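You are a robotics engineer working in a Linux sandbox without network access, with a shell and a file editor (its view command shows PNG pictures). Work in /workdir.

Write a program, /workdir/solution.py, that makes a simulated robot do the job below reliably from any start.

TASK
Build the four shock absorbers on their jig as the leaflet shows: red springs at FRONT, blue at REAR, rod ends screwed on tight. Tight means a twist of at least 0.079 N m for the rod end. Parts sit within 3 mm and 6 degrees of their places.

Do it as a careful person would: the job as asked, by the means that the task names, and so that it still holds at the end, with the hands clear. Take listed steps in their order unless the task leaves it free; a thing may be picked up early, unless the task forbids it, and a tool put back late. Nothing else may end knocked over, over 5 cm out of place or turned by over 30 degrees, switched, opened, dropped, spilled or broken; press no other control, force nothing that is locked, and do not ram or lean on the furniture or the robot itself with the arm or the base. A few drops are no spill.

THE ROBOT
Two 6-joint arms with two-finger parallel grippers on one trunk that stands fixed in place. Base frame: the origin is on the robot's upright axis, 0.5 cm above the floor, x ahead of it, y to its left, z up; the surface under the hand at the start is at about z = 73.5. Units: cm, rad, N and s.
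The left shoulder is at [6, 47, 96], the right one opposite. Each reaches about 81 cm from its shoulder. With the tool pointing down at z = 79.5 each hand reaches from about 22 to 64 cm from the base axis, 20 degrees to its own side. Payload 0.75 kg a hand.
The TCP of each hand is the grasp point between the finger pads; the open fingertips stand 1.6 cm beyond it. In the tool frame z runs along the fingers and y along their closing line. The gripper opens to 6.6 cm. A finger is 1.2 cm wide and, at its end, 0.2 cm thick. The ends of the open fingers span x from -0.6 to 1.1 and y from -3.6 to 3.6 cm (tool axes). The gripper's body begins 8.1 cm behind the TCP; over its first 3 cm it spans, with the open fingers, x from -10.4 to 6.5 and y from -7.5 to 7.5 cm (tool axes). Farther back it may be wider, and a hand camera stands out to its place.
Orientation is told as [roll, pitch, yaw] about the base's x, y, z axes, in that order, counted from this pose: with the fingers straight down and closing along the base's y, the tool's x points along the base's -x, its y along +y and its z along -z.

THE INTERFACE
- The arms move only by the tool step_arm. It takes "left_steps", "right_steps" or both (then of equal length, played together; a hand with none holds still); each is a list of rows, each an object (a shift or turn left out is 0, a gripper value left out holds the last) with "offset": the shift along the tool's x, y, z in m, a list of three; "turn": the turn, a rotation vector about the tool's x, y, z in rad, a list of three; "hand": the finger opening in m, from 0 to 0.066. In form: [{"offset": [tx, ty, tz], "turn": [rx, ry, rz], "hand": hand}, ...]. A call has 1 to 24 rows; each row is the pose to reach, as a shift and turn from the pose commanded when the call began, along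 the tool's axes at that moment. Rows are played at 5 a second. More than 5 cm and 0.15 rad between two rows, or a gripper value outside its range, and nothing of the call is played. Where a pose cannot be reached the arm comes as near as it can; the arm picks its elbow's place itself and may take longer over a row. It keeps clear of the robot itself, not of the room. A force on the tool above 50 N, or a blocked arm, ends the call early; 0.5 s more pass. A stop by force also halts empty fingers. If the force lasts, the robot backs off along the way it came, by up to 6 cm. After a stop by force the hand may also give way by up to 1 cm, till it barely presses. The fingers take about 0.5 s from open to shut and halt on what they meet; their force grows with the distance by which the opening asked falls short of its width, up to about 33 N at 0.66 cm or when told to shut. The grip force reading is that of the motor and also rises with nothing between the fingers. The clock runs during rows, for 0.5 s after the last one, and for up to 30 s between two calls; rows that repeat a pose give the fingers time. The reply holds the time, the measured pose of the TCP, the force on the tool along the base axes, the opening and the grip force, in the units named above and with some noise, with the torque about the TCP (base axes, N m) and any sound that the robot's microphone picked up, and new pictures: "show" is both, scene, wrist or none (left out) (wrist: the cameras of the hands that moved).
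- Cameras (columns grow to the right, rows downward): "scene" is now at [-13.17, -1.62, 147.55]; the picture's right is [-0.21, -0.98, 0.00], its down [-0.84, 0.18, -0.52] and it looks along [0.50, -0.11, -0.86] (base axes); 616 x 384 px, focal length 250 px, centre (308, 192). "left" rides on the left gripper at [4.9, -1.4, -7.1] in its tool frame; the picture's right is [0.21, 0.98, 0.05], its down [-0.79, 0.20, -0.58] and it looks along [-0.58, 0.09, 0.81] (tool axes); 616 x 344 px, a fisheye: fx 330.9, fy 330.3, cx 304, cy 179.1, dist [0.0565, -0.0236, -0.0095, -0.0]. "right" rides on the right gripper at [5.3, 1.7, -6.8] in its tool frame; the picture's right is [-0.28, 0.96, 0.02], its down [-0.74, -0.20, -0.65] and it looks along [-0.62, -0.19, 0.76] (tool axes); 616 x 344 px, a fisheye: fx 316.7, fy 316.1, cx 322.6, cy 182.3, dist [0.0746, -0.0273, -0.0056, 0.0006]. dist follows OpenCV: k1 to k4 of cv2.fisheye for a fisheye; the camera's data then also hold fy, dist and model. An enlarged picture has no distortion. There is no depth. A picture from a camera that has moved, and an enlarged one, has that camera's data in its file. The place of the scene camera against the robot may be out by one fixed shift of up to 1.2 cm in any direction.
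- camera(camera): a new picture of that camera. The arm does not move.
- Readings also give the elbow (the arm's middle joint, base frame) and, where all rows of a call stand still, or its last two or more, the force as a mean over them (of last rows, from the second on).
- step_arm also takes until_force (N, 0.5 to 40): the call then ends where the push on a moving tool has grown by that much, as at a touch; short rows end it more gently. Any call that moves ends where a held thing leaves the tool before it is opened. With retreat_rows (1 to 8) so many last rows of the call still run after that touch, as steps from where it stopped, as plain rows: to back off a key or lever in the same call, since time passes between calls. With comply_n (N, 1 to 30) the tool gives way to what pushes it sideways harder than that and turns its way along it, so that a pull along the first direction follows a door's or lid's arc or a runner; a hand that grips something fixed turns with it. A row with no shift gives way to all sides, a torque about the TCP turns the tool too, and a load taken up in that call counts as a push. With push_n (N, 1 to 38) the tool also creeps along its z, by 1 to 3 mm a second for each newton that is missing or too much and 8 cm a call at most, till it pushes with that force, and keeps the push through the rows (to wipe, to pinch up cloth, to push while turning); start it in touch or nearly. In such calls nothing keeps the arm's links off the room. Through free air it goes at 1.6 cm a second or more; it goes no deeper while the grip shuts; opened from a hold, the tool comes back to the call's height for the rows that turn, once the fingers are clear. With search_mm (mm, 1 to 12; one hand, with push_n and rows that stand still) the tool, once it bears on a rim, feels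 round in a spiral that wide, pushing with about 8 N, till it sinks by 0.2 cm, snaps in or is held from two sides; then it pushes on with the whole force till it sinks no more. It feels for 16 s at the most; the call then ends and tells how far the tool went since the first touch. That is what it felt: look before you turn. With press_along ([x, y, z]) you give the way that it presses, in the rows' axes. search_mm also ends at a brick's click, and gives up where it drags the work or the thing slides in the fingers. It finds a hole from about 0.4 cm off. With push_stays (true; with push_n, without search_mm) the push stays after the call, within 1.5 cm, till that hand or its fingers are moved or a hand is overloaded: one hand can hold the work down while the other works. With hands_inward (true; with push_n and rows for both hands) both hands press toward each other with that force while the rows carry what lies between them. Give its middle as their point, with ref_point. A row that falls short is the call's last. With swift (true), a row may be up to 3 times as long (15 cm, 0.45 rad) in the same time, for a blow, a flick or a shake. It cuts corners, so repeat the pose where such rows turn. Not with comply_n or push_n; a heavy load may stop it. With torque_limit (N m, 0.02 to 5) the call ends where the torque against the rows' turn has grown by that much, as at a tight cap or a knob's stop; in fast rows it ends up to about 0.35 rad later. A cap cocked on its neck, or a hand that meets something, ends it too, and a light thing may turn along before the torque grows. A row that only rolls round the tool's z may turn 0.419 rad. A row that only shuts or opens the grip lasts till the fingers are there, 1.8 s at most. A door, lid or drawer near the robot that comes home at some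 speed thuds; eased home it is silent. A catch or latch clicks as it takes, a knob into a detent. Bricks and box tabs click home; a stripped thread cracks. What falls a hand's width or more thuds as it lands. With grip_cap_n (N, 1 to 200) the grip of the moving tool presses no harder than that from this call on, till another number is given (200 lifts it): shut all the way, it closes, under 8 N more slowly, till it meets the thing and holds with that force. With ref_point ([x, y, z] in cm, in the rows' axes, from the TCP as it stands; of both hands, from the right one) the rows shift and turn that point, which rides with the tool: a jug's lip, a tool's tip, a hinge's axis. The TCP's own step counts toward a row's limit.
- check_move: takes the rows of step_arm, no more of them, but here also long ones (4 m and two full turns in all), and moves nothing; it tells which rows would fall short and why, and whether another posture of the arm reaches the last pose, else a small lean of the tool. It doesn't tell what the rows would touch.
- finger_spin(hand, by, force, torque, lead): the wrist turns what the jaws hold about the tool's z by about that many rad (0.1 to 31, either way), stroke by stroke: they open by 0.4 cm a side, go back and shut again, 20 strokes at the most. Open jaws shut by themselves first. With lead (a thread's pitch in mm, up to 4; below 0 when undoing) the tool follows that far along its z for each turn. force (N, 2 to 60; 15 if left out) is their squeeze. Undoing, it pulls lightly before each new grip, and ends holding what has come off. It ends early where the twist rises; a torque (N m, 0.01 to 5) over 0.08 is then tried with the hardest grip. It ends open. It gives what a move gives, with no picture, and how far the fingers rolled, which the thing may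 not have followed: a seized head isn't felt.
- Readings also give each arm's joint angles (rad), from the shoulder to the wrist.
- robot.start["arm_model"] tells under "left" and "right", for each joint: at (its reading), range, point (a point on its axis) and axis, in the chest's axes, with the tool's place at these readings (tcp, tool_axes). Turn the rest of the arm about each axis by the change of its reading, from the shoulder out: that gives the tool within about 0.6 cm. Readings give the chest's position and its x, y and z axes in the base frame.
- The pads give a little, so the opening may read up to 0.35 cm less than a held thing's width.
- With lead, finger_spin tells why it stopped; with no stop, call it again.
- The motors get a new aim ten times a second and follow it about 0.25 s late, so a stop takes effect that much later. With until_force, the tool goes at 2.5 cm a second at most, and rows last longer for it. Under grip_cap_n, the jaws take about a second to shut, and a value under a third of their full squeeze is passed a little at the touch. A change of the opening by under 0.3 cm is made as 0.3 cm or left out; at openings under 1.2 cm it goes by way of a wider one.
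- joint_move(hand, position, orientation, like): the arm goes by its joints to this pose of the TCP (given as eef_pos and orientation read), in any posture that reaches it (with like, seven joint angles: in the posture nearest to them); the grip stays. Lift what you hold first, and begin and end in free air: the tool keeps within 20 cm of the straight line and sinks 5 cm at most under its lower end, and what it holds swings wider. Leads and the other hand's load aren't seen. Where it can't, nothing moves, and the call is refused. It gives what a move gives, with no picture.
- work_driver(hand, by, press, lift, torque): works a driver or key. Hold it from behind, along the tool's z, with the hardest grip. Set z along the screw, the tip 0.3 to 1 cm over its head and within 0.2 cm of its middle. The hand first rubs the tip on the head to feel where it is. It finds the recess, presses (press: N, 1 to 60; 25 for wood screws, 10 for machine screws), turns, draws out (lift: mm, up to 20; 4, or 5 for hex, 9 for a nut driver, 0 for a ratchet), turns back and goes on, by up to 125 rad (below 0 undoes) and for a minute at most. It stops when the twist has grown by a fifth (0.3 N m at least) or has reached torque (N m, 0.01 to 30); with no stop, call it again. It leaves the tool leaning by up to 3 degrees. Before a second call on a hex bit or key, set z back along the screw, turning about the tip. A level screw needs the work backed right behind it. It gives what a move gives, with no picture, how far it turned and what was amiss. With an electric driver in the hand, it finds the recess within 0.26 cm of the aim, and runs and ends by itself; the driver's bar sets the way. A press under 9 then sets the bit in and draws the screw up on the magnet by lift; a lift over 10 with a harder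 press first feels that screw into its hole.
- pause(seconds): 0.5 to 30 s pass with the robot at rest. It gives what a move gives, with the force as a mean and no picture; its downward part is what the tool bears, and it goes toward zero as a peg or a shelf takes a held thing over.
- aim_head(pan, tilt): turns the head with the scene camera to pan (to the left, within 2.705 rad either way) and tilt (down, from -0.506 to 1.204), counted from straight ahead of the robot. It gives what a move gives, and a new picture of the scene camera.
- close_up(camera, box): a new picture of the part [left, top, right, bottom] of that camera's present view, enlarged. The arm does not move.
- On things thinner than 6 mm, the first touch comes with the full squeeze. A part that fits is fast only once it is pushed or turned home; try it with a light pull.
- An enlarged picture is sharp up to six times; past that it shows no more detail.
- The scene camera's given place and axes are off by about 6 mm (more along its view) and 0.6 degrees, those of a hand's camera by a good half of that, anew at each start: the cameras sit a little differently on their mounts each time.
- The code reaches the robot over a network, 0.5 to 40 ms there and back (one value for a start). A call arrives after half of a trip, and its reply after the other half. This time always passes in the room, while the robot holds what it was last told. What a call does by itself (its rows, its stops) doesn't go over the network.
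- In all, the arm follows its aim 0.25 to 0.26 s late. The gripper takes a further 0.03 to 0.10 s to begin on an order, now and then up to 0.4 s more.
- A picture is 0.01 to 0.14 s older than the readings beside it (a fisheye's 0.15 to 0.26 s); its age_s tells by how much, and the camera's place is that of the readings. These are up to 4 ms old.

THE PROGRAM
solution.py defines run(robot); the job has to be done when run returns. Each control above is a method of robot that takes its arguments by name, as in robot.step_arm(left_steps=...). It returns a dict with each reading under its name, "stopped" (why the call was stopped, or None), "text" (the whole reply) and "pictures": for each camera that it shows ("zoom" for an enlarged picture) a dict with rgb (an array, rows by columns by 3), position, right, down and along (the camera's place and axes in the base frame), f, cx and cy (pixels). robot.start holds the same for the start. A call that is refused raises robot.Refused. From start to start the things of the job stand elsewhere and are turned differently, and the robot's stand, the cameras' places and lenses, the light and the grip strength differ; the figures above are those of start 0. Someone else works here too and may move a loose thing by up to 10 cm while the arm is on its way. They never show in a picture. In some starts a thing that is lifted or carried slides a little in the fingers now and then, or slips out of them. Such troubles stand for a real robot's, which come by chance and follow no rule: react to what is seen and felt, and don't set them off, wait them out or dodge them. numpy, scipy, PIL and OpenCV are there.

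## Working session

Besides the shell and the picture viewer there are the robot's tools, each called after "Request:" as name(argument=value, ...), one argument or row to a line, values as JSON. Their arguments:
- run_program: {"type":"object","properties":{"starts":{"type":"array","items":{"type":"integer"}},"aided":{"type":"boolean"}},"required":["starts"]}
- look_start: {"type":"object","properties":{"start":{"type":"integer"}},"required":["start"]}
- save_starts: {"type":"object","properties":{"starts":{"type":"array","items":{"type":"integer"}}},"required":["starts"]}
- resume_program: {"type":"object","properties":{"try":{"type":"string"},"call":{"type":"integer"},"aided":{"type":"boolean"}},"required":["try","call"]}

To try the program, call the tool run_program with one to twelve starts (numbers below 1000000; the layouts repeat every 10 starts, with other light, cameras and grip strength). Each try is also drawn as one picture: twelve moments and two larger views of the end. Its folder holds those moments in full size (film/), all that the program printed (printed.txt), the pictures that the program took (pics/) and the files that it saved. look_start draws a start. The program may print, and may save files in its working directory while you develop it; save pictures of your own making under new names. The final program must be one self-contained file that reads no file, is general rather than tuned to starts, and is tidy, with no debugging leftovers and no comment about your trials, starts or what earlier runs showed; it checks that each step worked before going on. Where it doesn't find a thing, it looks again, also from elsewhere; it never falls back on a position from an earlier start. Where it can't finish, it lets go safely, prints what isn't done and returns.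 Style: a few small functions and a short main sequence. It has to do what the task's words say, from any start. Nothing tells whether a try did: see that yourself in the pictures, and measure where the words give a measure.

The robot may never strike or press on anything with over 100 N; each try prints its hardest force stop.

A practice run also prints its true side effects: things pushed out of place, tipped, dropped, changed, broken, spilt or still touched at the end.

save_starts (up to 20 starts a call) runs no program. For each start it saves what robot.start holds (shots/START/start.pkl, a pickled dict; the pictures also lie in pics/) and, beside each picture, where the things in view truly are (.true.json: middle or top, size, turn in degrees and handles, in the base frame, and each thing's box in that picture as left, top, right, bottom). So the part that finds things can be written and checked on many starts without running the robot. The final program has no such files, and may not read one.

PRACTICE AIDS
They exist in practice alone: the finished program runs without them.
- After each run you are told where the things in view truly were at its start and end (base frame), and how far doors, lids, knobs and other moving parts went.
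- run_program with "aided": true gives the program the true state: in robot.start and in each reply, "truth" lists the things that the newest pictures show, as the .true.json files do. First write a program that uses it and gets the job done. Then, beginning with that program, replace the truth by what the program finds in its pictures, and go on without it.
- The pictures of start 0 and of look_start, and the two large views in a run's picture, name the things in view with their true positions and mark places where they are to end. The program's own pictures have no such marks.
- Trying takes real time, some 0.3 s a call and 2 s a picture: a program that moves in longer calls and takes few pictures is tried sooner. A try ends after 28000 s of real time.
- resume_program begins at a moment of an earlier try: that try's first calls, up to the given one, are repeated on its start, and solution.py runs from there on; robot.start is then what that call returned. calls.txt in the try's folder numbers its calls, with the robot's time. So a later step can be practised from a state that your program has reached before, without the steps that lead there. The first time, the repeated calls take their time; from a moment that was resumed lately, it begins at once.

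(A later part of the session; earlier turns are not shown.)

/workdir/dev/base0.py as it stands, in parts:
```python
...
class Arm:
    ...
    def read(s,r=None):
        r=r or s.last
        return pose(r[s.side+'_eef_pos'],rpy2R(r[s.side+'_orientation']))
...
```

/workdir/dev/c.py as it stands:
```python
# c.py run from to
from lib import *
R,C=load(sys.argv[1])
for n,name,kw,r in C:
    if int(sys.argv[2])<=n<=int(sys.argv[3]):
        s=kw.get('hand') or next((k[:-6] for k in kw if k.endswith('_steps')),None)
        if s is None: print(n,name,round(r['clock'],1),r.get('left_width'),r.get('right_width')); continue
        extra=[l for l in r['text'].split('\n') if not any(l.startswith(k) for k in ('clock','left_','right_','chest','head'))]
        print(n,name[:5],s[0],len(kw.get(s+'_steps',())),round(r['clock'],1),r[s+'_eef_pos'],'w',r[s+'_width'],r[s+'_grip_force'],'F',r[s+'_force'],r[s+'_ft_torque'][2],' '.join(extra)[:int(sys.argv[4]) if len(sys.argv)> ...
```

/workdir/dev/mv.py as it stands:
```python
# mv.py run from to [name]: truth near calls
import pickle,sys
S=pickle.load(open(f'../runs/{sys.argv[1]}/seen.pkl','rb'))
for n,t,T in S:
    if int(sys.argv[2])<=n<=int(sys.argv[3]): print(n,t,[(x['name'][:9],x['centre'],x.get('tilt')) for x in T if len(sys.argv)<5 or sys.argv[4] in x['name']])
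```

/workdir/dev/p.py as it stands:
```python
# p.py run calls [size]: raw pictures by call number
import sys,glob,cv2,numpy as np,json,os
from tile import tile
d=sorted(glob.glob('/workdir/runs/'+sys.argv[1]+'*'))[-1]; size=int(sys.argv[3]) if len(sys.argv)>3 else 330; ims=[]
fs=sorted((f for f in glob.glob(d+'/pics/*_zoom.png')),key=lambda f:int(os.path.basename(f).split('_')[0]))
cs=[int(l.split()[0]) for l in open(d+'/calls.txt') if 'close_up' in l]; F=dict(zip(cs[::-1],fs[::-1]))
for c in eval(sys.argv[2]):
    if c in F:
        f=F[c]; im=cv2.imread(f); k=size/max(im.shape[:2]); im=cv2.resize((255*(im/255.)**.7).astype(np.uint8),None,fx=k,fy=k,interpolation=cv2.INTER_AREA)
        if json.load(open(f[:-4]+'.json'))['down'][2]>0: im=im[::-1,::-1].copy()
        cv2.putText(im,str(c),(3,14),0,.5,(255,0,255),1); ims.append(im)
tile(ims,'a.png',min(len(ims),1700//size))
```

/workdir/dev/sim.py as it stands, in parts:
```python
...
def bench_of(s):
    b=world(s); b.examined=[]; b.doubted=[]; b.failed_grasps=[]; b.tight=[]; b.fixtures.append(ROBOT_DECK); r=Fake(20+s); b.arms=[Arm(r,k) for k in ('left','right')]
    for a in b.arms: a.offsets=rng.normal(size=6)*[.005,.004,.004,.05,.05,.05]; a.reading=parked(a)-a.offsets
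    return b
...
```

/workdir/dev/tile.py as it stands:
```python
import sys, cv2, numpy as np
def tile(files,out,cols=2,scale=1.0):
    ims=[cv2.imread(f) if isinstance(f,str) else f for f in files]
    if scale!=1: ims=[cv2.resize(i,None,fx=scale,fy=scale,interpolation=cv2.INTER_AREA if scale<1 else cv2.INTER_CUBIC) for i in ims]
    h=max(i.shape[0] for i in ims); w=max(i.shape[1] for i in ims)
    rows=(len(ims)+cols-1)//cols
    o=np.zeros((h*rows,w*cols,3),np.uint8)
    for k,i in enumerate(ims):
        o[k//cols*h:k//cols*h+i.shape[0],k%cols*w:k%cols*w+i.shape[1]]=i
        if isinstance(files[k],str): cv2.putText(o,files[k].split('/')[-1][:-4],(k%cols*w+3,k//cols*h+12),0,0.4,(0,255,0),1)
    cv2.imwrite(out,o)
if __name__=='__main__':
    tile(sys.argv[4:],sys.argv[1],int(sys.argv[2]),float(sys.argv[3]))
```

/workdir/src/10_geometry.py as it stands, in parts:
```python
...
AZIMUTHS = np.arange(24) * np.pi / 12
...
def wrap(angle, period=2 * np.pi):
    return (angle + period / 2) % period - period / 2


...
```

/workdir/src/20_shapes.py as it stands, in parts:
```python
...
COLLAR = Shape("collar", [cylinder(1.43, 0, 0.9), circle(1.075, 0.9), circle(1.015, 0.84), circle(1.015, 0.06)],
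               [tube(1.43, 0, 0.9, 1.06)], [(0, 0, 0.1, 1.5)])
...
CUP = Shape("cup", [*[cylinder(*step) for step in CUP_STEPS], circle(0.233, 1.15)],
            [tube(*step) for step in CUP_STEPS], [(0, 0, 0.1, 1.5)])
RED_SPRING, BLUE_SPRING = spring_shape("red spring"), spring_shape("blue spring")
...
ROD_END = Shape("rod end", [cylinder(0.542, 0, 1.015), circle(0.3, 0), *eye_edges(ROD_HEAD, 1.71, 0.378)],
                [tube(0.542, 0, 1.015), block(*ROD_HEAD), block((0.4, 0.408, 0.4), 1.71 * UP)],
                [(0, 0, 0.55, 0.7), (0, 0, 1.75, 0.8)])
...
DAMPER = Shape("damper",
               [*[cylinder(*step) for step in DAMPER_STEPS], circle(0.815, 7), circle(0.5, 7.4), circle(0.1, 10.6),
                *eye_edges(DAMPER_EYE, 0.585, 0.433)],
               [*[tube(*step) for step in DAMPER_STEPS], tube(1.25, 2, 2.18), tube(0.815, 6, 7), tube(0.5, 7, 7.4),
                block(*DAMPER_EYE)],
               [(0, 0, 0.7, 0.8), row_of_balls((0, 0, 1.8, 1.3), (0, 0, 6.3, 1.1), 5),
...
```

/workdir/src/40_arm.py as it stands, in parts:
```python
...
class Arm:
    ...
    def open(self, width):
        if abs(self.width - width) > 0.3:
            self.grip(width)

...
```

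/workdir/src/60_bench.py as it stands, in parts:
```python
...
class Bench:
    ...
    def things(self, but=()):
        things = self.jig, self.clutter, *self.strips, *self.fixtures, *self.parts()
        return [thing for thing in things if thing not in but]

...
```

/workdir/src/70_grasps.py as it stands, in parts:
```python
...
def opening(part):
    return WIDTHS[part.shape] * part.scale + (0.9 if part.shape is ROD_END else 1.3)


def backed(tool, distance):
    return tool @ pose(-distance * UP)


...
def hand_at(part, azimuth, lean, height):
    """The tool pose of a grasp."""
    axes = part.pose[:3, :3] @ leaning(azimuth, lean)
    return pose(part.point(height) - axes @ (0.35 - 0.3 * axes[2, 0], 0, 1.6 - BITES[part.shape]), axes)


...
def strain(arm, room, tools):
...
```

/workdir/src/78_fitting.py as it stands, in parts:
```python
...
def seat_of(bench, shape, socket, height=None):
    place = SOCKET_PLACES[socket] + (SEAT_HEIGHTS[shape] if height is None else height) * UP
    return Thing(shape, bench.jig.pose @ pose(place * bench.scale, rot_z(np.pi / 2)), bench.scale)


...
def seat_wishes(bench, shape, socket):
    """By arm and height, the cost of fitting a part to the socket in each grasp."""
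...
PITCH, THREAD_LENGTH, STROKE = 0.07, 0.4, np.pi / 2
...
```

View /workdir/dev/a.png

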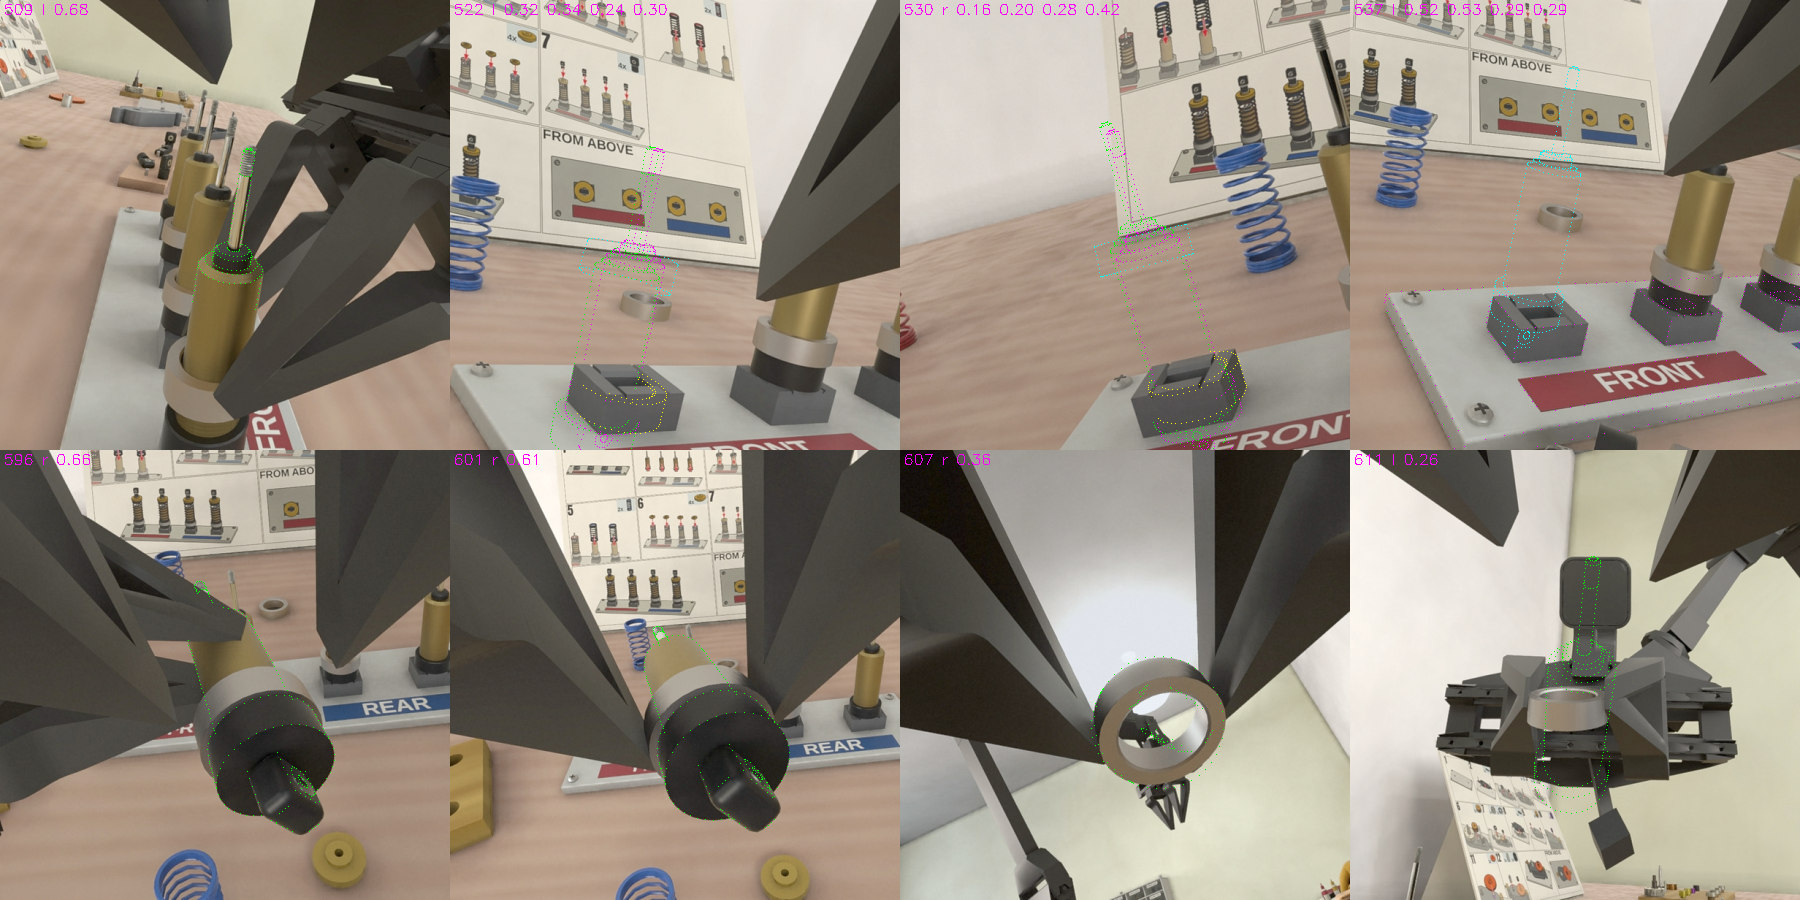

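```bash
cd /workdir/dev; ./lg 051_start59 "rod end 0 try 0" 62 | cut -c1-200 | grep -v "sigma=\|^strip"; python3 c.py 051_start59 1222 1236 150 | cut -c1-230
```

```text
-- rod end 0 try 0 call 1195 t 1562
fetch rod end 3.54
take right rod end [75. 54.] 0.4 [43.27 -33.23 74.8] off [-0.03 -0.06 0.04] miss [0.24 0.12 0.2] 1.3 q2 1.87 1206
 plan right 0 inf 1.03
 hand over 11.38
take left rod end [0. 172.] 0.4 [34.04 -1.08 88.89] off [-0.19 -0.08 -0.02] miss [0.11 0.01 0.02] 1.48 q2 1.65 1227
Setback: the right arm was stopped: stopped in row 8 (right hand): the force on the tool passed its limit at 50 N (the readings are from after the stop) (hand on the othe
-- rod end 0 try 1 call 1229 t 1636
Setback: the left arm was stopped: stopped (left hand): the force on the tool passed its limit at 55 N (the readings are from after the stop) (hand on the other arm); the
-- rod end 0 try 2 call 1234 t 1642
seat cup 0 [0. -0. 0.01] 0.91 0.91 1247
 plan left 0 inf 1.03
 hand over 3.2
 load moved [-0.27 -0.53 0.67] 12.0 0.31 1255
Setback: the rod end is not where it was expected
-- rod end 0 try 3 call 1260 t 1679
seat cup 0 [0. -0. 0.01] 0.93 0.93 1268
Setback: there is no place for the rod end
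-- rod end 0 try 4 call 1268 t 1690
seat cup 0 [0. -0. 0.01] 0.92 0.92 1273
 plan left 0 inf 1.03
 hand over 2.71
 load moved [-0.3 -0.85 0.15] 5.0 0.42 1280
Setback: the rod end is not where it was expected
-- rod end 0 try 5 call 1285 t 1714
seat cup 0 [0. -0. 0.01] 0.92 0.92 1293
 plan left 0 inf 1.03
 hand over 2.53
 load moved [-0.01 -0.34 0.09] 0.0 0.33 1300
Setback: the rod end is not where it was expected
-- rod end 0 try 6 call 1305 t 1743
seat cup 0 [0. -0. 0.01] 0.92 0.92 1313
 load moved [0.27 0.12 0.01] 3.0 0.41 1321
put down left [37.47 0.92 74.18] [0.1 -0.1 -0.14] 1324
Setback: the rod end is not where it was expected
-- rod end 0 try 7 call 1327 t 1774
seat cup 0 [0. 0. 0.01] 0.78 0.78 1334
examine [29.01 -9.13 74.18] [0.23 -0.27 -0.26] [86. 91. 5.] 1.29 1348
fetch rod end 2.54
take right rod end [180. -54.] 1.85 [29.32 -9.07 73.97] off [0.09 0.34 0.05] miss [-0.05 0.02 -0.11] 0.58 q2 0.82 1358
 load moved [0.03 -0.02 0.11] 3.0 0.75 1360
 plan right 0 inf 1.03
 hand over 6.21
 load moved [0.01 0.09 0.03] 3.0 0.74 1368
take left rod end [300. 155.] 0.4 [33.35 -0.38 89.15] off [-0.06 0.19 0.12] miss [-0.07 -0.05 -0.01] 0.97 q2 1.41 1377
 load moved [0.08 0. 0.05] 4.0 0.57 1380
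 plan left 0 inf 1.03
 hand over 3.19
 load moved [-0.03 -0.1 -0.07] 5.0 0.6 1386
take right rod end [345. 60.] 1.85 [33.46 -3.69 88.89] off [-0.08 0.19 -0.22] miss [0.05 -0.05 -0.01] 1.01 q2 1.37 1396
 load moved [-0.05 0.06 0.6] 4.0 0.71 1399
 plan right 0 6.38 1.03
 hand over 6.11
take left rod end [75. 112.] 0.4 [34.79 -0.72 89.41] off [-0.05 0.03 0.01] miss [-0.07 -0.02 -0.07] 1.33 q2 0.77 1420
 plan left 0 inf 1.03
 hand over 2.97
take right rod end [15. 60.] 1.85 [33.79 -3.31 89.73] off [0.02 0.04 0.05] miss [-0.03 -0.06 -0.05] 0.83 q2 0.89 1441
 plan right 0 3.0 1.03
1223 step_ l 6 1624.2 [28.53, -1.38, 91.13] w 2.3 0.1 F [-1.5, 10.8, 5.3] 0.09 left joints allow a turn about the tool's z of: [1.92, -2.793]
1225 step_ l 6 1626.2 [30.61, -2.28, 90.92] w 2.27 0.0 F [-6.3, 14.8, 5.5] 0.24 left joints allow a turn about the tool's z of: [1.92, -3.316]
1226 step_ l 3 1627.3 [30.94, -2.25, 90.67] w 2.3 0.0 F [-3.7, 11.4, 5.6] 0.25 left joints allow a turn about the tool's z of: [1.92, -3.316]
1227 step_ l 2 1633.0 [30.83, -2.38, 90.57] w 1.48 32.7 F [-3.9, 11.9, 3.6] 0.18 left joints allow a turn about the tool's z of: [1.92, -3.316]
1228 step_ r 2 1634.2 [34.27, -2.11, 89.57] w 2.23 0.0 F [-6.4, -4.3, 2.5] -0.34 right joints allow a turn about the tool's z of: [0.698, -5.236] heard: thud
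1229 step_ r 8 1636.1 [32.01, -4.9, 90.59] w 2.3 0.6 F [-4.0, -2.7, 1.3] 0.2 right joints allow a turn about the tool's z of: [0.698, -5.236] stops so far: 1, the hardest at 50 N stopped in row 8 (right hand): the force on the 
1230 pause 1637.1 1.22 2.3
1231 pause 1638.1 1.22 2.3
1232 joint r 0 1638.8 [32.02, -4.88, 90.59] w 2.27 0.9 F [-6.3, -2.4, 0.6] -0.21 stops so far: 1, the hardest at 50 N
1233 step_ r 7 1640.8 [30.8, -6.32, 91.17] w 2.3 1.1 F [1.0, 38.8, -8.7] -0.63 right joints allow a turn about the tool's z of: [0.698, -5.236] stops so far: 1, the hardest at 50 N
1234 joint l 0 1642.3 [26.5, -5.34, 93.05] w 1.12 0.1 F [-1.1, 9.5, 4.2] -0.11 stops so far: 2, the hardest at 55 N stopped (left hand): the force on the tool passed its limit at 55 N (the readings are from after the stop) (hand 
1235 pause 1643.3 1.12 2.27
1236 pause 1644.3 1.12 2.27
```

```bash
cd /workdir/dev; ./lg 051_start53 "rod end 3 try 0" 50 | cut -c1-200 | grep -v "sigma=\|^strip"; grep -n "^forward\|^examine" ../runs/051_start53/log.txt | head -12;  python3 mv.py 051_start53 1290 1310 "rod end" | head -5
```

```text
-- rod end 3 try 0 call 1307 t 1893
fetch rod end inf
Setback: no rod end can be picked up
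-- rod end 3 try 1 call 1307 t 1893
seat cup 3 [0.02 -0.02 0.02] 0.8 0.8 1314
fetch rod end inf
Setback: no rod end can be picked up
-- rod end 3 try 2 call 1326 t 1916
seat cup 3 [0.01 -0.02 0.02] 0.83 0.83 1331
fetch rod end inf
Setback: no rod end can be picked up
-- rod end 3 try 3 call 1343 t 1937
seat cup 3 [0.02 -0.02 0.02] 0.81 0.81 1348
fetch rod end inf
Setback: no rod end can be picked up
-- rod end 3 try 4 call 1360 t 1958
seat cup 3 [0.02 -0.02 0.02] 0.84 0.84 1365
fetch rod end inf
Setback: no rod end can be picked up
-- rod end 3 try 5 call 1377 t 1979
seat cup 3 [0. -0. -0.29] 0.35 0.27 1382
seat cup 3 [-0.13 -0.38 -0.59] 0.27 0.27 1389
seat blue spring 3 [0.05 -0.05 -0.26] 0.54 0.54 1395
-- cup 3 try 0 call 1395 t 2017
seat cup 3 [0.02 -0.02 0.02] 0.84 0.84 1448
-- rod end 3 try 0 call 1448 t 2097
fetch rod end inf
Setback: no rod end can be picked up
-- rod end 3 try 1 call 1448 t 2097
seat cup 3 [0.02 -0.02 0.01] 0.85 0.85 1453
fetch rod end inf
Setback: no rod end can be picked up
-- rod end 3 try 2 call 1465 t 2115
seat cup 3 [-0. 0. -0.29] 0.32 0.31 1470
seat cup 3 [-0.03 -0.09 -0.54] 0.27 0.27 1476
seat blue spring 3 [0.05 -0.06 -0.39] 0.46 0.42 1482
seat blue spring 3 [0.01 0.05 -0.33] 0.4 0.37 1488
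seat collar 3 [0.02 -0.03 0.] 0.8 0.8 1494
-- blue spring 3 try 0 call 1494 t 2170
fetch blue spring 5.6
Setback: the blue spring is not where it was expected
-- blue spring 3 try 1 call 1533 t 2227
seat collar 3 [0.02 -0.02 0.] 0.78 0.78 1541
fetch blue spring 1.76
Setback: the blue spring is not where it was expected
-- blue spring 3 try 2 call 1581 t 2293
seat collar 3 [0.02 -0.02 0.] 0.8 0.8 1590
fetch blue spring 6.74
207:examine [ 54.12 -20.5   74.86] [ 0.13  0.   -0.11] [98. 99.  1.] 1.23 779
208:examine [ 32.02 -29.18  76.29] [ 0.14 -0.08 -0.2 ] [0. 1. 1.] 1.35 782
209:examine [ 29.14 -24.08  76.29] [ 0.12 -0.13 -0.19] [0. 0. 1.] 1.27 785
210:examine [ 31.71 -21.51  74.86] [ 0.26 -0.03 -0.32] [98. 99.  1.] 1.19 788Traceback (most recent call last):
  File "/workdir/dev/mv.py", line 3, in <module>
    S=pickle.load(open(f'../runs/{sys.argv[1]}/seen.pkl','rb'))
                  ~~~~^^^^^^^^^^^^^^^^^^^^^^^^^^^^^^^^^^^^^^^^
FileNotFoundError: [Errno 2] No such file or directory: '../runs/051_start53/seen.pkl'
```

```bash
cd /workdir/dev; ls ../runs/051_start53 ../runs/051_start53/film; ./lg 051_start53 "rod end 1 try 0" 60 | cut -c1-130 | grep -v "sigma=\|^strip\|=>\|peck"; python3 p.py 051_start53 '[779,782,785,788,1365,1382,1389,1395,1470,1476]' 340; df -h /workdir | tail -1
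```

```text
../runs/051_start53:
calls.txt
film
film.png
log.txt
pics
printed.txt
solution.py

../runs/051_start53/film:
00_0s.png
01_66s.png
02_184s.png
03_385s.png
04_729s.png
05_995s.png
06_1228s.png
07_1679s.png
08_2307s.png
09_2838s.png
10_3312s.png
11_3750s.png
-- rod end 1 try 0 call 761 t 1008
examine [54.12 -20.5 74.86] [0.13 0. -0.11] [98. 99. 1.] 1.23 779
examine [32.02 -29.18 76.29] [0.14 -0.08 -0.2] [0. 1. 1.] 1.35 782
examine [29.14 -24.08 76.29] [0.12 -0.13 -0.19] [0. 0. 1.] 1.27 785
examine [31.71 -21.51 74.86] [0.26 -0.03 -0.32] [98. 99. 1.] 1.19 788
fetch rod end 0.22
take right rod end [0. 26.] 1.85 [32.25 -29.23 76.12] off [0.09 0.03 0.03] miss [-0.01 -0.01 -0.02] 0.55 q2 1.75 797
 plan right 1 0.46 1.03
-- ready rod end 1 call 799 t 1060
seat rod end 1 [-0.01 0.03 0.41] 0.76 0.76 827
-- screw 1 call 827 t 1096
(0.57 0.57 0.12) (1.25 1.25 0.14) (0.57 0.57 0.14) (1.25 1.25 0.07) (0.57 0.57 0.15) (1.25 1.25 0.15) (0.57 0.57 0.17) (1.25 1.25 
seat rod end 1 [0. 0.01 0.03] 0.67 0.63 967
-- rod end 2 try 0 call 967 t 1339
fetch rod end 0.07
take right rod end [0. 26.] 1.85 [29.36 -24.12 76.15] off [0.1 0.09 0.04] miss [0.12 0.12 0.04] 0.55 q2 1.77 977
 plan right 2 0.07 1.03
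-- ready rod end 2 call 979 t 1356
 wiggle [0.12 -0.06 -0.38]
seat rod end 2 [0. -0.02 0.45] 0.74 0.74 1007
-- screw 2 call 1007 t 1398
(1.25 1.25 0.02) (0.57 0.57 0.07) (1.25 1.25 0.04) (0.57 0.57 0.07) (1.25 1.25 0.04) (0.57 0.57 0.07) (1.25 1.25 0.03) (0.57 0.57 
seat rod end 2 [-0. 0.03 0.] 0.65 0.65 1128
-- rod end 0 try 0 call 1128 t 1606
fetch rod end 5.08
take right rod end [90. 120.] 0.4 [54.36 -20.46 74.76] off [0.11 0.03 0.] miss [-0.11 0.02 0.02] 1.2 q2 1.29 1136
 plan right 0 inf 1.03
 hand over 1.91
take left rod end [270. 9.] 1.85 [33.48 -0.37 90.22] off [-0.04 0.2 0.03] miss [0.09 -0.01 0.06] 1.2 q2 1.59 1155
 plan left 0 0.05 1.03
-- ready rod end 0 call 1158 t 1646
seat rod end 0 [-0. -0. 0.46] 0.84 0.84 1181
-- screw 0 call 1181 t 1676
(0.57 0.57 0.08) (1.25 1.25 0.04) (0.57 0.57 0.06) (1.25 1.25 0.05) (0.57 0.57 0.06) (1.25 1.25 0.08) (0.57 0.57 0.04) (1.25 1.25 
seat rod end 0 [-0.01 0.02 0.02] 0.68 0.53 1307
-- rod end 3 try 0 call 1307 t 1893
fetch rod end inf
Setback: no rod end can be picked up
-- rod end 3 try 1 call 1307 t 1893
seat cup 3 [0.02 -0.02 0.02] 0.8 0.8 1314
fetch rod end inf
Setback: no rod end can be picked up
-- rod end 3 try 2 call 1326 t 1916
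seat cup 3 [0.01 -0.02 0.02] 0.83 0.83 1331
fetch rod end inf
Setback: no rod end can be picked up
-- rod end 3 try 3 call 1343 t 1937
seat cup 3 [0.02 -0.02 0.02] 0.81 0.81 1348
fetch rod end inf
/dev/vda        252G   14G   68G  17% /
```

View /workdir/dev/a.png

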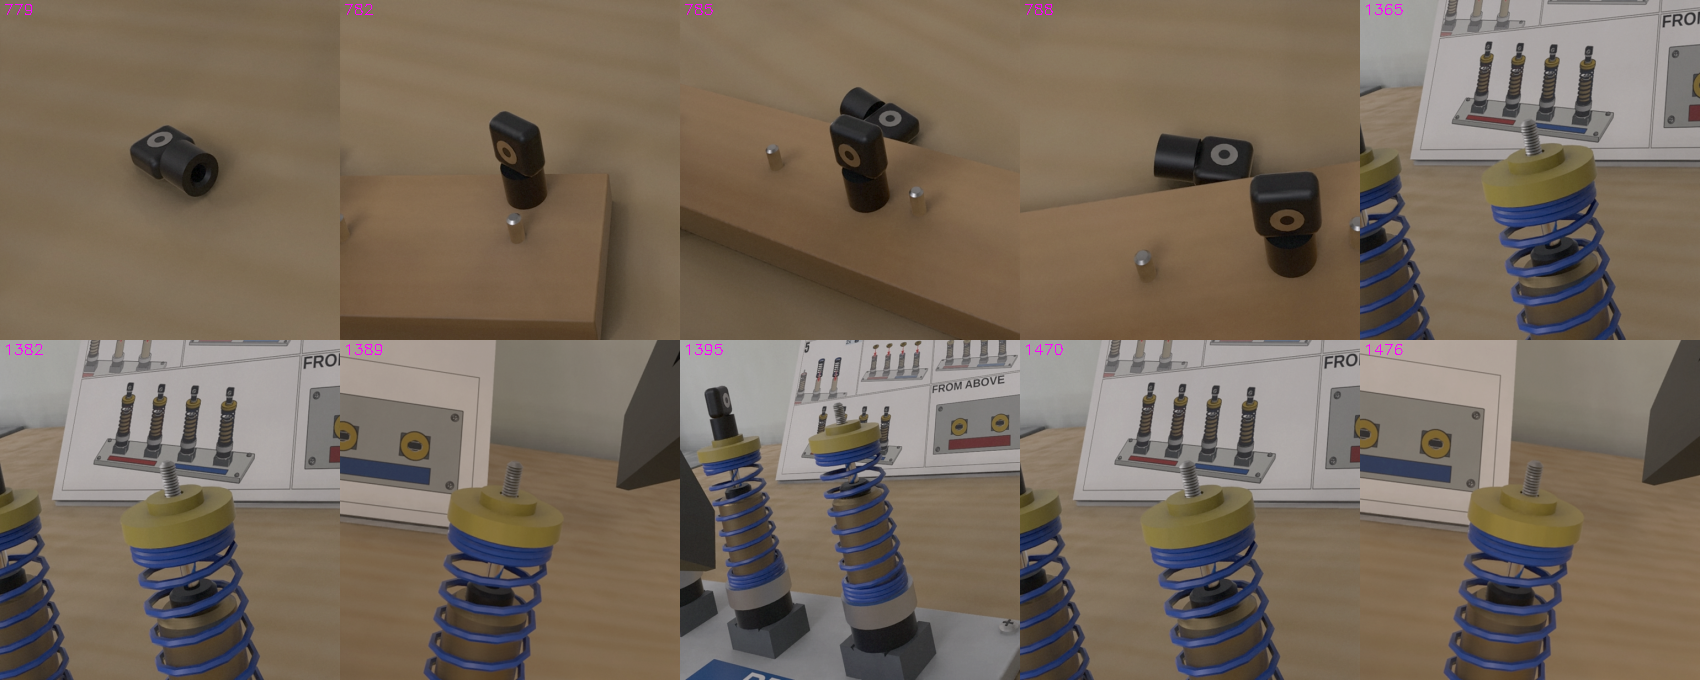

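```bash
cd /workdir/dev; for r in 52 54 56 57 58 59 61; do echo "== $r"; ./lg 051_start$r "try 0" 2000 | grep "^examine\|take.*rod end\|put down\|hand over\|^forward\|fetch rod\|Setback.*rod end" | cut -c1-135 | sed 's/ off .* miss [^]]*\]//' | sed -n '/examine/,$p' | head -32; done
```

```text
== 52
examine [39.33 -30.61 74.98] [-0.38 0.19 0.61] [98. 118. 152.] 1.2 73
forward rod end [38.95 -30.42 75.59] [5.14 2.31 inf]
put down left [34. 0. 74.48] [0.06 0.15 -0.27] 607
examine [41.81 -46.89 75.5] [-0.53 0.52 0.76] [0. 0. 3.] 1.37 866
examine [39.85 -41.26 74.98] [-0.65 0.47 0.95] [98. 99. 1.] 1.21 869
examine [43.5 -30.86 74.98] [0.3 0.05 -0.28] [98. 99. 1.] 1.34 872
fetch rod end 0.06
take right rod end [0. 26.] 1.85 [41.28 -46.36 76.23] 0.54 q2 1.57 881
fetch rod end 5.21
take right rod end [270. -89.] 0.4 [43.71 -30.86 74.74] 0.93 q2 1.76 1046
 hand over 2.07
take left rod end [0. 26.] 1.85 [33.94 -1.82 88.47] 0.54 q2 1.10 1062
put down left [34. 0. 74.48] [-0.15 -0.02 -0.18] 1074
examine [33.85 -0.02 75.5] [-0.09 -0.12 -0.22] [0. 0. 2.] 1.36 1082
fetch rod end 0.08
take right rod end [180. 26.] 1.85 [33.83 -0.19 75.35] 0.54 q2 1.36 1094
fetch rod end 9.6
take right rod end [270. -89.] 1.85 [39.27 -40.83 75.67] 1.22 q2 1.80 1261
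 hand over 6.65
take left rod end [90. -163.] 0.4 [33.51 -0.57 90.3] 0.93 q2 1.23 1280
 hand over 1.94
take right rod end [0. 43.] 1.85 [34.24 -4.14 90.47] 0.58 q2 1.71 1297
fetch rod end 5.19
Setback: the rod end is not where it was expected
examine [45.28 -15.7 75.53] [-1.04 -0.37 1.1] [98. 65. 167.] 0.7 1485
fetch rod end inf
Setback: no rod end can be picked up
examine [39.35 -30.12 74.98] [-0.37 -0.21 0.48] [98. 124. 30.] 1.09 1505
fetch rod end 5.04
take right rod end [90. 146.] 0.4 [39.1 -30.35 75.44] 0.93 q2 2.07 1516
 hand over 3.13
take left rod end [0. -52.] 1.85 [33.44 0.18 90.11] 0.58 q2 1.56 1536
== 54
examine [42.7 -31.88 76.46] [0.03 -0.11 -0.] [98. 99. 1.] 1.11 986
examine [36.71 -24.65 77.05] [0.27 -0.03 -0.22] [0. 0. 2.] 1.31 989
examine [40.88 -29.08 77.05] [0.27 -0.05 -0.2] [0. 0. 5.] 1.3 992
examine [45.96 -35.26 76.46] [-0.01 -0.15 -0.01] [99. 103. 10.] 1.17 995
fetch rod end 0.25
take right rod end [0. 34.] 1.85 [36.99 -24.77 76.85] 0.65 q2 2.03 1003
fetch rod end 0.07
take right rod end [0. 26.] 1.85 [41.13 -29.2 76.85] 0.65 q2 1.90 1144
fetch rod end 3.58
take right rod end [90. 54.] 0.4 [42.88 -31.88 76.3] 1.46 q2 0.97 1284
 hand over 10.32
take left rod end [345. -172.] 0.4 [32.95 -1.14 90.67] 0.47 q2 1.00 1306
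 hand over 2.85
Setback: the rod end is not in the left hand
examine [50.85 -26.82 75.42] [0.36 0.02 -0.27] [98. 98. 1.] 1.31 1347
examine [25.56 -7.49 75.58] [0.18 -0.11 -0.19] [86. 91. 5.] 1.27 1350
fetch rod end 1.23
take left rod end [0. 83.] 1.85 [25.72 -7.44 75.3] 0.65 q2 0.62 1361
fetch rod end 3.22
take right rod end [270. -54.] 1.85 [51.19 -26.86 75.27] 1.39 q2 1.91 1469
== 56
examine [42.17 -9.35 74.26] [0.25 0.17 -0.25] [98. 99. 1.] 1.36 1028
examine [49.31 -13.79 75.7] [0.16 0.02 -0.2] [0. 0. 0.] 1.33 1031
examine [55.92 -23.96 75.7] [0.13 -0.03 -0.21] [0. 0. 1.] 1.34 1034
examine [53.21 -21.12 75.17] [0.2 0.04 -0.26] [98. 98. 1.] 1.29 1037
fetch rod end 2.23
take right rod end [180. 26.] 1.85 [49.45 -13.76 75.56] 0.54 q2 1.22 1046
put down right [34. 0. 73.77] [0.08 -0.01 -0.02] 1055
examine [34.08 -0.01 74.78] [0.04 0.01 -0.16] [0. 0. 1.] 1.31 1062
fetch rod end 0.32
take left rod end [180. 34.] 1.85 [34.27 0.09 74.48] 0.54 q2 1.19 1073
fetch rod end 0.84
take right rod end [0. 43.] 1.85 [56.01 -23.98 75.5] 0.54 q2 0.66 1230
fetch rod end 3.17
take right rod end [270. -46.] 0.4 [42.38 -9.26 74.11] 1.09 q2 1.80 1390
 hand over inf
Setback: no hand gets hold of the rod end so that it can be fitted
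 hand over inf
Setback: no hand gets hold of the rod end so that it can be fitted
 hand over inf
Setback: no hand gets hold of the rod end so that it can be fitted
put down right [34. 1.01 74.33] [0.07 0.14 -0.08] 1420
examine [34.07 0.14 74.4] [0.1 0.06 -0.31] [86. 99. 13.] 1.2 1445
fetch rod end 3.33
take right rod end [270. -46.] 0.4 [53.32 -21.19 75.05] 1.19 q2 1.18 1452
put down right [30. 4. 73.77] [0.13 0.25 0.43] 1463
examine [30.13 4.25 74.78] [0.22 0.01 -0.39] [0. 0. 1.] 1.28 1470
fetch rod end 0.07
take left rod end [0. 26.] 1.85 [30.29 4.38 74.46] 0.54 q2 1.33 1480
fetch rod end 5.18
take left rod end [90. 120.] 0.4 [34.23 0.13 74.08] 1.2 q2 1.28 1617
 hand over 2.11
take right rod end [0. 34.] 1.85 [33.59 -3.47 89.68] 0.57 q2 1.74 1632
== 57
examine [51.56 -56.28 74.26] [0.27 -0.04 -0.24] [98. 98. 1.] 1.36 1091
examine [46.4 -52.14 75.3] [0.15 -0.02 -0.14] [98. 98. 2.] 1.28 1094
examine [49.34 -39.97 75.3] [0.27 -0.07 -0.24] [98. 97. 1.] 1.24 1097
examine [48.27 -43.25 75.3] [0.07 -0.08 -0.06] [98. 99. 1.] 1.24 1100
fetch rod end 2.53
take right rod end [90. 89.] 1.85 [51.83 -56.32 74.] 1.38 q2 1.59 1108
fetch rod end 2.53
take right rod end [90. 97.] 1.85 [48.49 -43.32 75.14] 1.38 q2 1.51 1243
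fetch rod end 3.73
take right rod end [98. 72.] 1.85 [46.6 -52.18 75.03] 1.38 q2 1.16 1368
== 58
examine [48.33 -30.1 76.72] [0.13 -0.07 -0.11] [0. 1. 1.] 1.36 1065
examine [49.89 -34.03 76.2] [0.24 -0.05 -0.16] [98. 98. 1.] 1.38 1068
examine [47.42 -40.17 76.2] [0.08 -0.09 -0.02] [98. 97. 2.] 1.28 1071
examine [46.56 -43.45 76.72] [0.21 -0.08 -0.13] [0. 1. 175.] 1.19 1074
fetch rod end 0.1
take right rod end [0. 26.] 1.85 [48.5 -30.16 76.64] 0.55 q2 1.00 1082
fetch rod end 0.15
take right rod end [180. 17.] 1.85 [46.72 -43.53 76.61] 0.55 q2 1.90 1216
fetch rod end 2.07
take right rod end [98. 63.] 1.85 [47.58 -40.27 76.08] 1.22 q2 1.01 1354
== 59
examine [43.07 -33.03 75.] [0.23 -0.14 -0.25] [98. 98. 0.] 1.31 887
examine [46.09 -39.06 75.55] [0.07 -0.07 -0.13] [0. 1. 2.] 1.37 890
examine [42.13 -36.05 75.55] [0.16 -0.11 -0.17] [0. 0. 1.] 1.3 893
examine [42.81 -18.21 74.03] [0.12 -0.26 -0.12] [98. 99. 1.] 1.22 896
fetch rod end 0.5
take right rod end [180. 43.] 1.85 [46.18 -39.16 75.42] 0.58 q2 2.10 906
fetch rod end 0.06
take right rod end [0. 26.] 1.85 [42.33 -36.17 75.43] 0.58 q2 1.58 1054
fetch rod end 3.54
take right rod end [75. 54.] 0.4 [43.27 -33.23 74.8] 1.3 q2 1.87 1206
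 hand over 11.38
take left rod end [0. 172.] 0.4 [34.04 -1.08 88.89] 1.48 q2 1.65 1227
 hand over 3.2
Setback: the rod end is not where it was expected
Setback: there is no place for the rod end
 hand over 2.71
Setback: the rod end is not where it was expected
 hand over 2.53
Setback: the rod end is not where it was expected
put down left [37.47 0.92 74.18] [0.1 -0.1 -0.14] 1324
Setback: the rod end is not where it was expected
examine [29.01 -9.13 74.18] [0.23 -0.27 -0.26] [86. 91. 5.] 1.29 1348
fetch rod end 2.54
take right rod end [180. -54.] 1.85 [29.32 -9.07 73.97] 0.58 q2 0.82 1358
 hand over 6.21
take left rod end [300. 155.] 0.4 [33.35 -0.38 89.15] 0.97 q2 1.41 1377
 hand over 3.19
take right rod end [345. 60.] 1.85 [33.46 -3.69 88.89] 1.01 q2 1.37 1396
 hand over 6.11
take left rod end [75. 112.] 0.4 [34.79 -0.72 89.41] 1.33 q2 0.77 1420
 hand over 2.97
take right rod end [15. 60.] 1.85 [33.79 -3.31 89.73] 0.83 q2 0.89 1441
== 61
examine [39. -24.26 77.03] [0.12 -0.08 -0.1] [0. 0. 1.] 1.41 939
examine [51.17 -23.14 75.54] [0.09 -0.06 -0.09] [98. 99. 1.] 1.22 942
examine [43.42 -27.32 77.03] [0.14 -0.07 -0.13] [0. 0. 5.] 1.38 945
examine [45.62 -31.2 77.03] [0.26 -0.07 -0.2] [0. 0. 179.] 1.27 948
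fetch rod end 0.38
take right rod end [0. 34.] 1.85 [39.15 -24.34 76.9] 0.57 q2 1.32 956
fetch rod end 0.08
take right rod end [0. 26.] 1.85 [43.6 -27.41 76.9] 0.59 q2 1.57 1092
fetch rod end 2.22
take right rod end [180. 26.] 1.85 [45.85 -31.28 76.89] 0.59 q2 1.88 1224
put down right [34. 0. 75.03] [0.13 0.14 -0.03] 1232
examine [34.13 0.14 76.08] [0.2 -0.03 -0.43] [0. 0. 179.] 1.36 1238
fetch rod end 0.3
take left rod end [0. 34.] 1.85 [34.38 0.02 75.93] 0.57 q2 1.18 1249
fetch rod end 5.06
take right rod end [90. 120.] 0.4 [51.32 -23.17 75.41] 0.96 q2 1.55 1379
 hand over 3.19
take left rod end [180. -52.] 1.85 [34.34 0.03 91.04] 0.57 q2 0.93 1395
put down left [30. -16. 75.03] [-0.06 -0.06 -0.1] 1406
examine [29.94 -16.06 76.08] [-0.15 -0.03 -0.12] [0. 1. 1.] 1.31 1413
fetch rod end 0.13
take right rod end [0. 26.] 1.85 [29.83 -16.1 75.91] 0.57 q2 1.37 1425
```

```bash
cd /workdir/dev; cat sim.py; cat ../src/10_geometry.py | sed -n 1,105p
```

```text
# offline kinematic run of the planner: sim.py layout...
exec(open("/workdir/dev/lib.py").read())
import traceback
class S: n=0; clock=0
SPY=S()
def rec(*a,**k): pass
class Fake:
    class Refused(Exception): pass
    def __init__(s,k): s.start=pickle.load(open('/workdir/shots/%d/start.pkl'%k,'rb'))
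def mj(s,q,h=0): SPY.clock+=1+1.5*np.abs(q-s.posture).max(); s.reading=q-s.offsets
def fo(s,tools,free=True,**o):
    for t in tools:
        q=s.inverse(t,s.posture)
        if q is None: raise Setback('cannot reach')
        s.reading=q-s.offsets
    SPY.clock+=.2*len(tools)+.9
def gr(s,w,**o): s.width=w or 1.5; s.squeezing=w==0; SPY.clock+=1.2
Arm.move_joints=mj; Arm.follow=fo; Arm.grip=gr; Arm.rest=lambda s:None
def sight(arm,thing,*a,**k): return thing
Arm.twist=0
def inspect_load(a): pass
def mark(*a): pass
def examine(b,p): return p
def check_seat(*a): pass
def sight_eye(*a): pass
def stroke(arm,tool,axis,*a):
    turn_about(arm,tool,axis,STROKE,.3); return True
def find_miss(b,arm,socket,h,g): return arm.held.point(0)-seat_of(b,DAMPER,socket,h).pose[:3,3],2
rng=np.random.default_rng(0)
def read_eye(bench,arm):
    bench.go(arm, offers(bench, arm)[0][1]); other=bench.other(arm)
    bench.watch(other, arm.held.point(1), (heading(other.shoulder - arm.held.middle), 0.0, 21), [arm.posture])
    arm.load=arm.load.at(spun(arm.load.pose,rng.uniform(0,7)))
def bench_of(s):
    b=world(s); b.examined=[]; b.doubted=[]; b.failed_grasps=[]; b.tight=[]; b.fixtures.append(ROBOT_DECK); r=Fake(20+s); b.arms=[Arm(r,k) for k in ('left','right')]
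    for a in b.arms: a.offsets=rng.normal(size=6)*[.005,.004,.004,.05,.05,.05]; a.reading=parked(a)-a.offsets
    return b
def print(*a,**k):
    t=' '.join(map(str,a)); w=t.split()
    if w[0]=='take': t='%s%s/%d'%(w[1][0].upper(),a[4],a[3][1])
    elif w[0] in('fetch','hand'): t=w[0][0]+w[-1]
    elif w[0]=='forward': t='fw %s%s%s'%(a[1][:4],a[2][:2].round(),a[3].round(1))
    elif w[0]=='tight': t='T%d'%round(a[1])
    elif w[0]=='plan': t='p'+w[3]
    elif w[0]=='put': t='put%s'%a[2][:2].round()
    elif w[0] in('peck','down') or t[0]=='(': return
    sys.stdout.write(t+' '); sys.stdout.flush()
if __name__=='__main__':
  for s in map(int,sys.argv[1:]):
    b=bench_of(s); t0=time.time(); SPY.clock=0; print('\n=====',s)
    for shapes in ([DAMPER]*4,[COLLAR]*4,[RED_SPRING]*2+[BLUE_SPRING]*2,[CUP]*4,[ROD_END]*4):
        print('\n'+shapes[0].name)
        for k in ((1,0,2,3) if shapes[0] is RED_SPRING else (1,2,0,3)):
            try:
                if shapes[k] is DAMPER: bring_forward(b)
                arm,plan=get_ready(b,shapes[k],k,False); fit(b,arm,k,*plan)
                if shapes[k] is ROD_END: tighten(b,k)
            except Setback as e:
                print('FAIL',str(e)[:40],traceback.extract_tb(e.__traceback__)[2:][:1][0].name if len(traceback.extract_tb(e.__traceback__))>2 else '')
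                for a in b.arms: a.load=None; a.reading=parked(a)-a.offsets
                b.stacks[k].append(seat_of(b,shapes[k],k))
            print('|')
        for a in b.arms: b.park(a)
    print('t',round(SPY.clock),'cpu',round(time.time()-t0))
"""Builds four shock absorbers on their jig with two soft arms, guided by the cameras.

Lengths are in cm, angles in rad, poses are 4 x 4 matrices in the base frame.
"""
import itertools

import cv2
import numpy as np
from numpy.linalg import inv, norm
from scipy.ndimage import binary_erosion, binary_fill_holes
from scipy.optimize import least_squares
from scipy.spatial.distance import cdist
from scipy.spatial.transform import Rotation


class Setback(Exception):
    """A step did not work."""


# ---------------------------------------------------------------- geometry

UP = np.array([0.0, 0.0, 1.0])
AZIMUTHS = np.arange(24) * np.pi / 12
FINGERS_DOWN = np.diag([-1.0, 1.0, -1.0])


def pose(position=(0, 0, 0), rotation=None):
    result = np.eye(4)
    result[:3, 3] = position
    if rotation is not None:
        result[:3, :3] = rotation
    return result


def rot(vector):
    return cv2.Rodrigues(np.asarray(vector, float))[0]


def rotvec(matrix):
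    return Rotation.from_matrix(matrix[:3, :3]).as_rotvec()


def rot_y(angle):
    return rot([0, angle, 0])


def rot_z(angle):
    return rot([0, 0, angle])


def unit(vectors):
    return vectors / (norm(vectors, axis=-1, keepdims=True) + 1e-12)


def wrap(angle, period=2 * np.pi):
    return (angle + period / 2) % period - period / 2


def heading(vector):
    return np.arctan2(vector[1], vector[0])


def tilt(frame):
    return np.arccos(np.clip(frame[2, 2], -1, 1))


def swing(start, end):
    """The least turn that takes one direction into the other."""
    axis = np.cross(start, end)
    return unit(axis) * np.arctan2(norm(axis), np.dot(start, end))


def apply(frame, points):
    return np.asarray(points, float) @ frame[:3, :3].T + frame[:3, 3]


def moved(frame, shift=(0, 0, 0), turn=(0, 0, 0), about=None):
    """The frame turned about a point (its origin by default) and shifted, along the base axes."""
    about = frame[:3, 3] if about is None else about
    rotation = rot(turn)
    return pose(about - rotation @ about + shift, rotation) @ frame


def raised(frame, height):
    return pose(height * UP) @ frame


def grid(*axes):
    return np.stack(np.meshgrid(*axes, indexing="ij"), -1).reshape(-1, len(axes))


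def span(half, step):
    count = int(np.ceil(half / step))
    return np.arange(-count, count + 1) * step


def placed(frame, balls):
    """Balls are rows of a centre and a radius."""
    return np.c_[apply(frame, balls[:, :3]), balls[:, 3]]


def gap(balls, others):
    return (cdist(balls[:, :3], others[:, :3]) - balls[:, 3:] - others[:, 3]).min(initial=np.inf)
```

```bash
cd /workdir/dev; cat ../src/50_calibration.py | sed -n 1,45p; cat > t11.py <<'EOF'
# direct fit costs of rod ends by lean, per layout/socket/arm
exec(open('sim.py').read().split("if __name__")[0])
import builtins
P=builtins.print
for s in map(int,sys.argv[1:]):
    b=bench_of(s); b.loose=[p for p in b.loose if p.shape is ROD_END]
    for k in range(4): b.stacks[k]=[seat_of(b,sh,k) for sh in (DAMPER,COLLAR,RED_SPRING,CUP,ROD_END)]
    for k in range(4):
        e=b.stacks[k].pop(); w=seat_wishes(b,ROD_END,k); b.stacks[k].append(e)
        f=lambda c:'.' if c>9.4 else '%d'%round(c)
        P(s,k,*[''.join(f(c) for c in w[a,1.85][8:20])+'|'+''.join(f(c) for c in w[a,1.85][20:33]) for a in b.arms],end='   ')
        for a in b.arms:
            room=b.room(a,opening(e),b.things([e]))
            P(''.join(f(5*min(strain(a,room,[backed(t[0],6),*t,backed(t[-1],3)])+.5*abs(wrap(az,STROKE)) for az in AZIMUTHS for t in [[hand_at(e,az-g,l,1.85) for g in np.linspace(0,STROKE,5)]])) for l in np.arange(-.9,1.3,.3)),end=' ')
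        P()
EOF
timeout 500 python3 t11.py 0 1 2 3 4 > o1.txt & timeout 500 python3 t11.py 5 6 7 8 9 > o2.txt; wait; cat o1.txt o2.txt
```

```text
# ---------------------------------------------------------------- calibration

ROUGH_TABLE = 74.0
WORK_AREA = grid(np.arange(24, 78, 3), np.arange(-68, 50, 3), [ROUGH_TABLE, ROUGH_TABLE + 6])
SIGHT_ANGLE = 0.4
# How far the six joints, the shoulder's place and the hand camera's axes are apt to be off.
ERROR_SIZES = [0.02, 0.007, 0.007, 0.1, 0.1, 0.1] + [1.0] * 3 + [0.006] * 3


def leaning(azimuth, lean):
    """Tool axes with the camera on the side of the azimuth and the hand leaning over to that side."""
    return rot_z(azimuth + np.pi) @ rot_y(-lean) @ FINGERS_DOWN


def viewpoint(arm, point, azimuth, elevation, distance):
    """The tool pose from which the hand camera sees the point past the fingertips."""
    axes = leaning(azimuth, np.pi / 2 - elevation - SIGHT_ANGLE)
    return pose(point + distance * rot_z(azimuth) @ rot_y(-elevation)[:, 0] - axes @ arm.mount[:3, 3], axes)


def parked(arm):
    return arm.inverse(pose(arm.shoulder + (17, 20 * arm.outward, 8), leaning(np.pi + 0.85 * arm.outward, 0)))


def calibrate_mount(arm):
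    """Shifts the hand camera to where it sees its own fingers."""
    view = arm.look(arm.fingers.point(0.5), 6)
    fingers, share = view.find(arm.fingers, 0.9, depth=0.7, sigma=(1, 1, 1, 0.002, 0.002, 0.002))
    return share, inv(fingers.pose) @ view.camera


def tints(view):
    """At half size, the logarithms of red, green and blue against those of the table round about."""
    small = cv2.pyrDown(view.rgb)
    table = cv2.medianBlur(np.pad(small[::8, ::8], ((20, 20), (20, 20), (0, 0)), "reflect"), 41)[20:-20, 20:-20]
    return np.moveaxis(np.log((small + 2.0) / (cv2.resize(table, small.shape[1::-1]) + 2.0)), 2, 0)


def closed(mask, size):
    return cv2.morphologyEx(mask.astype(np.uint8), cv2.MORPH_CLOSE, np.ones((size, size)))


def find_jig(view):
    """The jig, from the pair of a red and a blue label that its outline fits best."""
    (red, green, blue), level, labels, found = tints(view), ROUGH_TABLE + PLATE_THICKNESS, [], []
0 0 ......134...|.100001.0111. ............|.....112.....   6...1070 ........ 
0 1 ......1.....|...00011..... ......3.....|..20000......   4....13. .....17. 
0 2 ............|.....1.1..... ...83.111113|1000011112...   ......2. 4...003. 
0 3 ............|............. ...111111100|000000000111.   ........ .31000.1 
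1 0 .....11.....|...100110111. ............|.......3.....   5....141 ......2. 
1 1 ............|.....261..... ......3.....|...10001.....   ......8. .....22. 
1 2 ............|............. ......1.....|.400001.1124.   ........ 3...203. 
1 3 ............|............. .....2111111|100001110111.   ........ 5..20061 
2 0 ......1.....|..10001.0111. ......2.....|...00001.....   7...5071 .....23. 
2 1 ............|....10.2..... ......1.....|.10000111....   ........ 4...004. 
2 2 ............|.......2..... ......111110|00000000112..   ........ 1.61002. 
2 3 ............|............. ...111111100|000000000111.   ........ 42000031 
3 0 .....1111111|100001100111. ............|.....122.....   4..50050 ........ 
3 1 ......2.....|..00001...... ......4.....|...0001......   5...204. .....19. 
3 2 ............|....1002..... ......2.3221|200002112....   ........ 5...004. 
3 3 ............|.......2..... ....11111100|000000000111.   ........ .33000.1 
4 0 .....31.....|..0000030111. ............|.....121.....   2...1021 ........ 
4 1 .....4......|....00.1..... ......1.....|...000113....   3....2.. .....06. 
4 2 ............|......22..... ......222111|100000120112.   ........ 4...004. 
4 3 ............|............. ...111111100|000000100111.   ........ 12200021 
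5 0 ......1.....|..00001.0111. ............|.....011.....   4...2041 ........ 
5 1 .....81.....|....0011..... ......1.....|..10001......   3....34. ....505. 
5 2 ............|.......2..... ......111111|10000110111..   ........ 2..8002. 
5 3 ............|............. ..2211111100|000000000111.   ........ .22000.1 
6 0 ......134...|.100001.0111. ............|.............   7...1080 ........ 
6 1 ......1.....|...0001...... ............|.............   3....13. ........ 
6 2 ............|.....1.2..... ......1.....|....20.1.....   ......2. ........ 
6 3 ............|............. ......1.....|...0001.0111.   ........ 5....141 
7 0 ............|............. .....2211126|100000110112.   ........ 4...004. 
7 1 ............|............. ......111100|000000000112.   ........ .5200032 
7 2 ............|............. .....4111100|000000000112.   ........ 31000022 
7 3 ............|............. ..1111111100|000000000111.   ........ 30000032 
8 0 ......1.....|..10001.0111. ............|....10.2.....   4....040 ........ 
8 1 ............|.....1.2..... ......3.....|..00001......   ......3. ....207. 
8 2 ............|.......3..... ......111111|1000011012...   ........ 5..3006. 
8 3 ............|............. ....11111100|000000000111.   ........ .22000.1 
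9 0 ....21111121|100000100111. ............|.......1.....   3..40030 ........ 
9 1 ......1.....|..00001...... ............|....10.1.....   5...205. ........ 
9 2 ............|....10.2..... ......1.....|..000013.....   ........ 7...207. 
9 3 ............|.......6..... ...421111111|100001100111.   ........ 5..30061 
```

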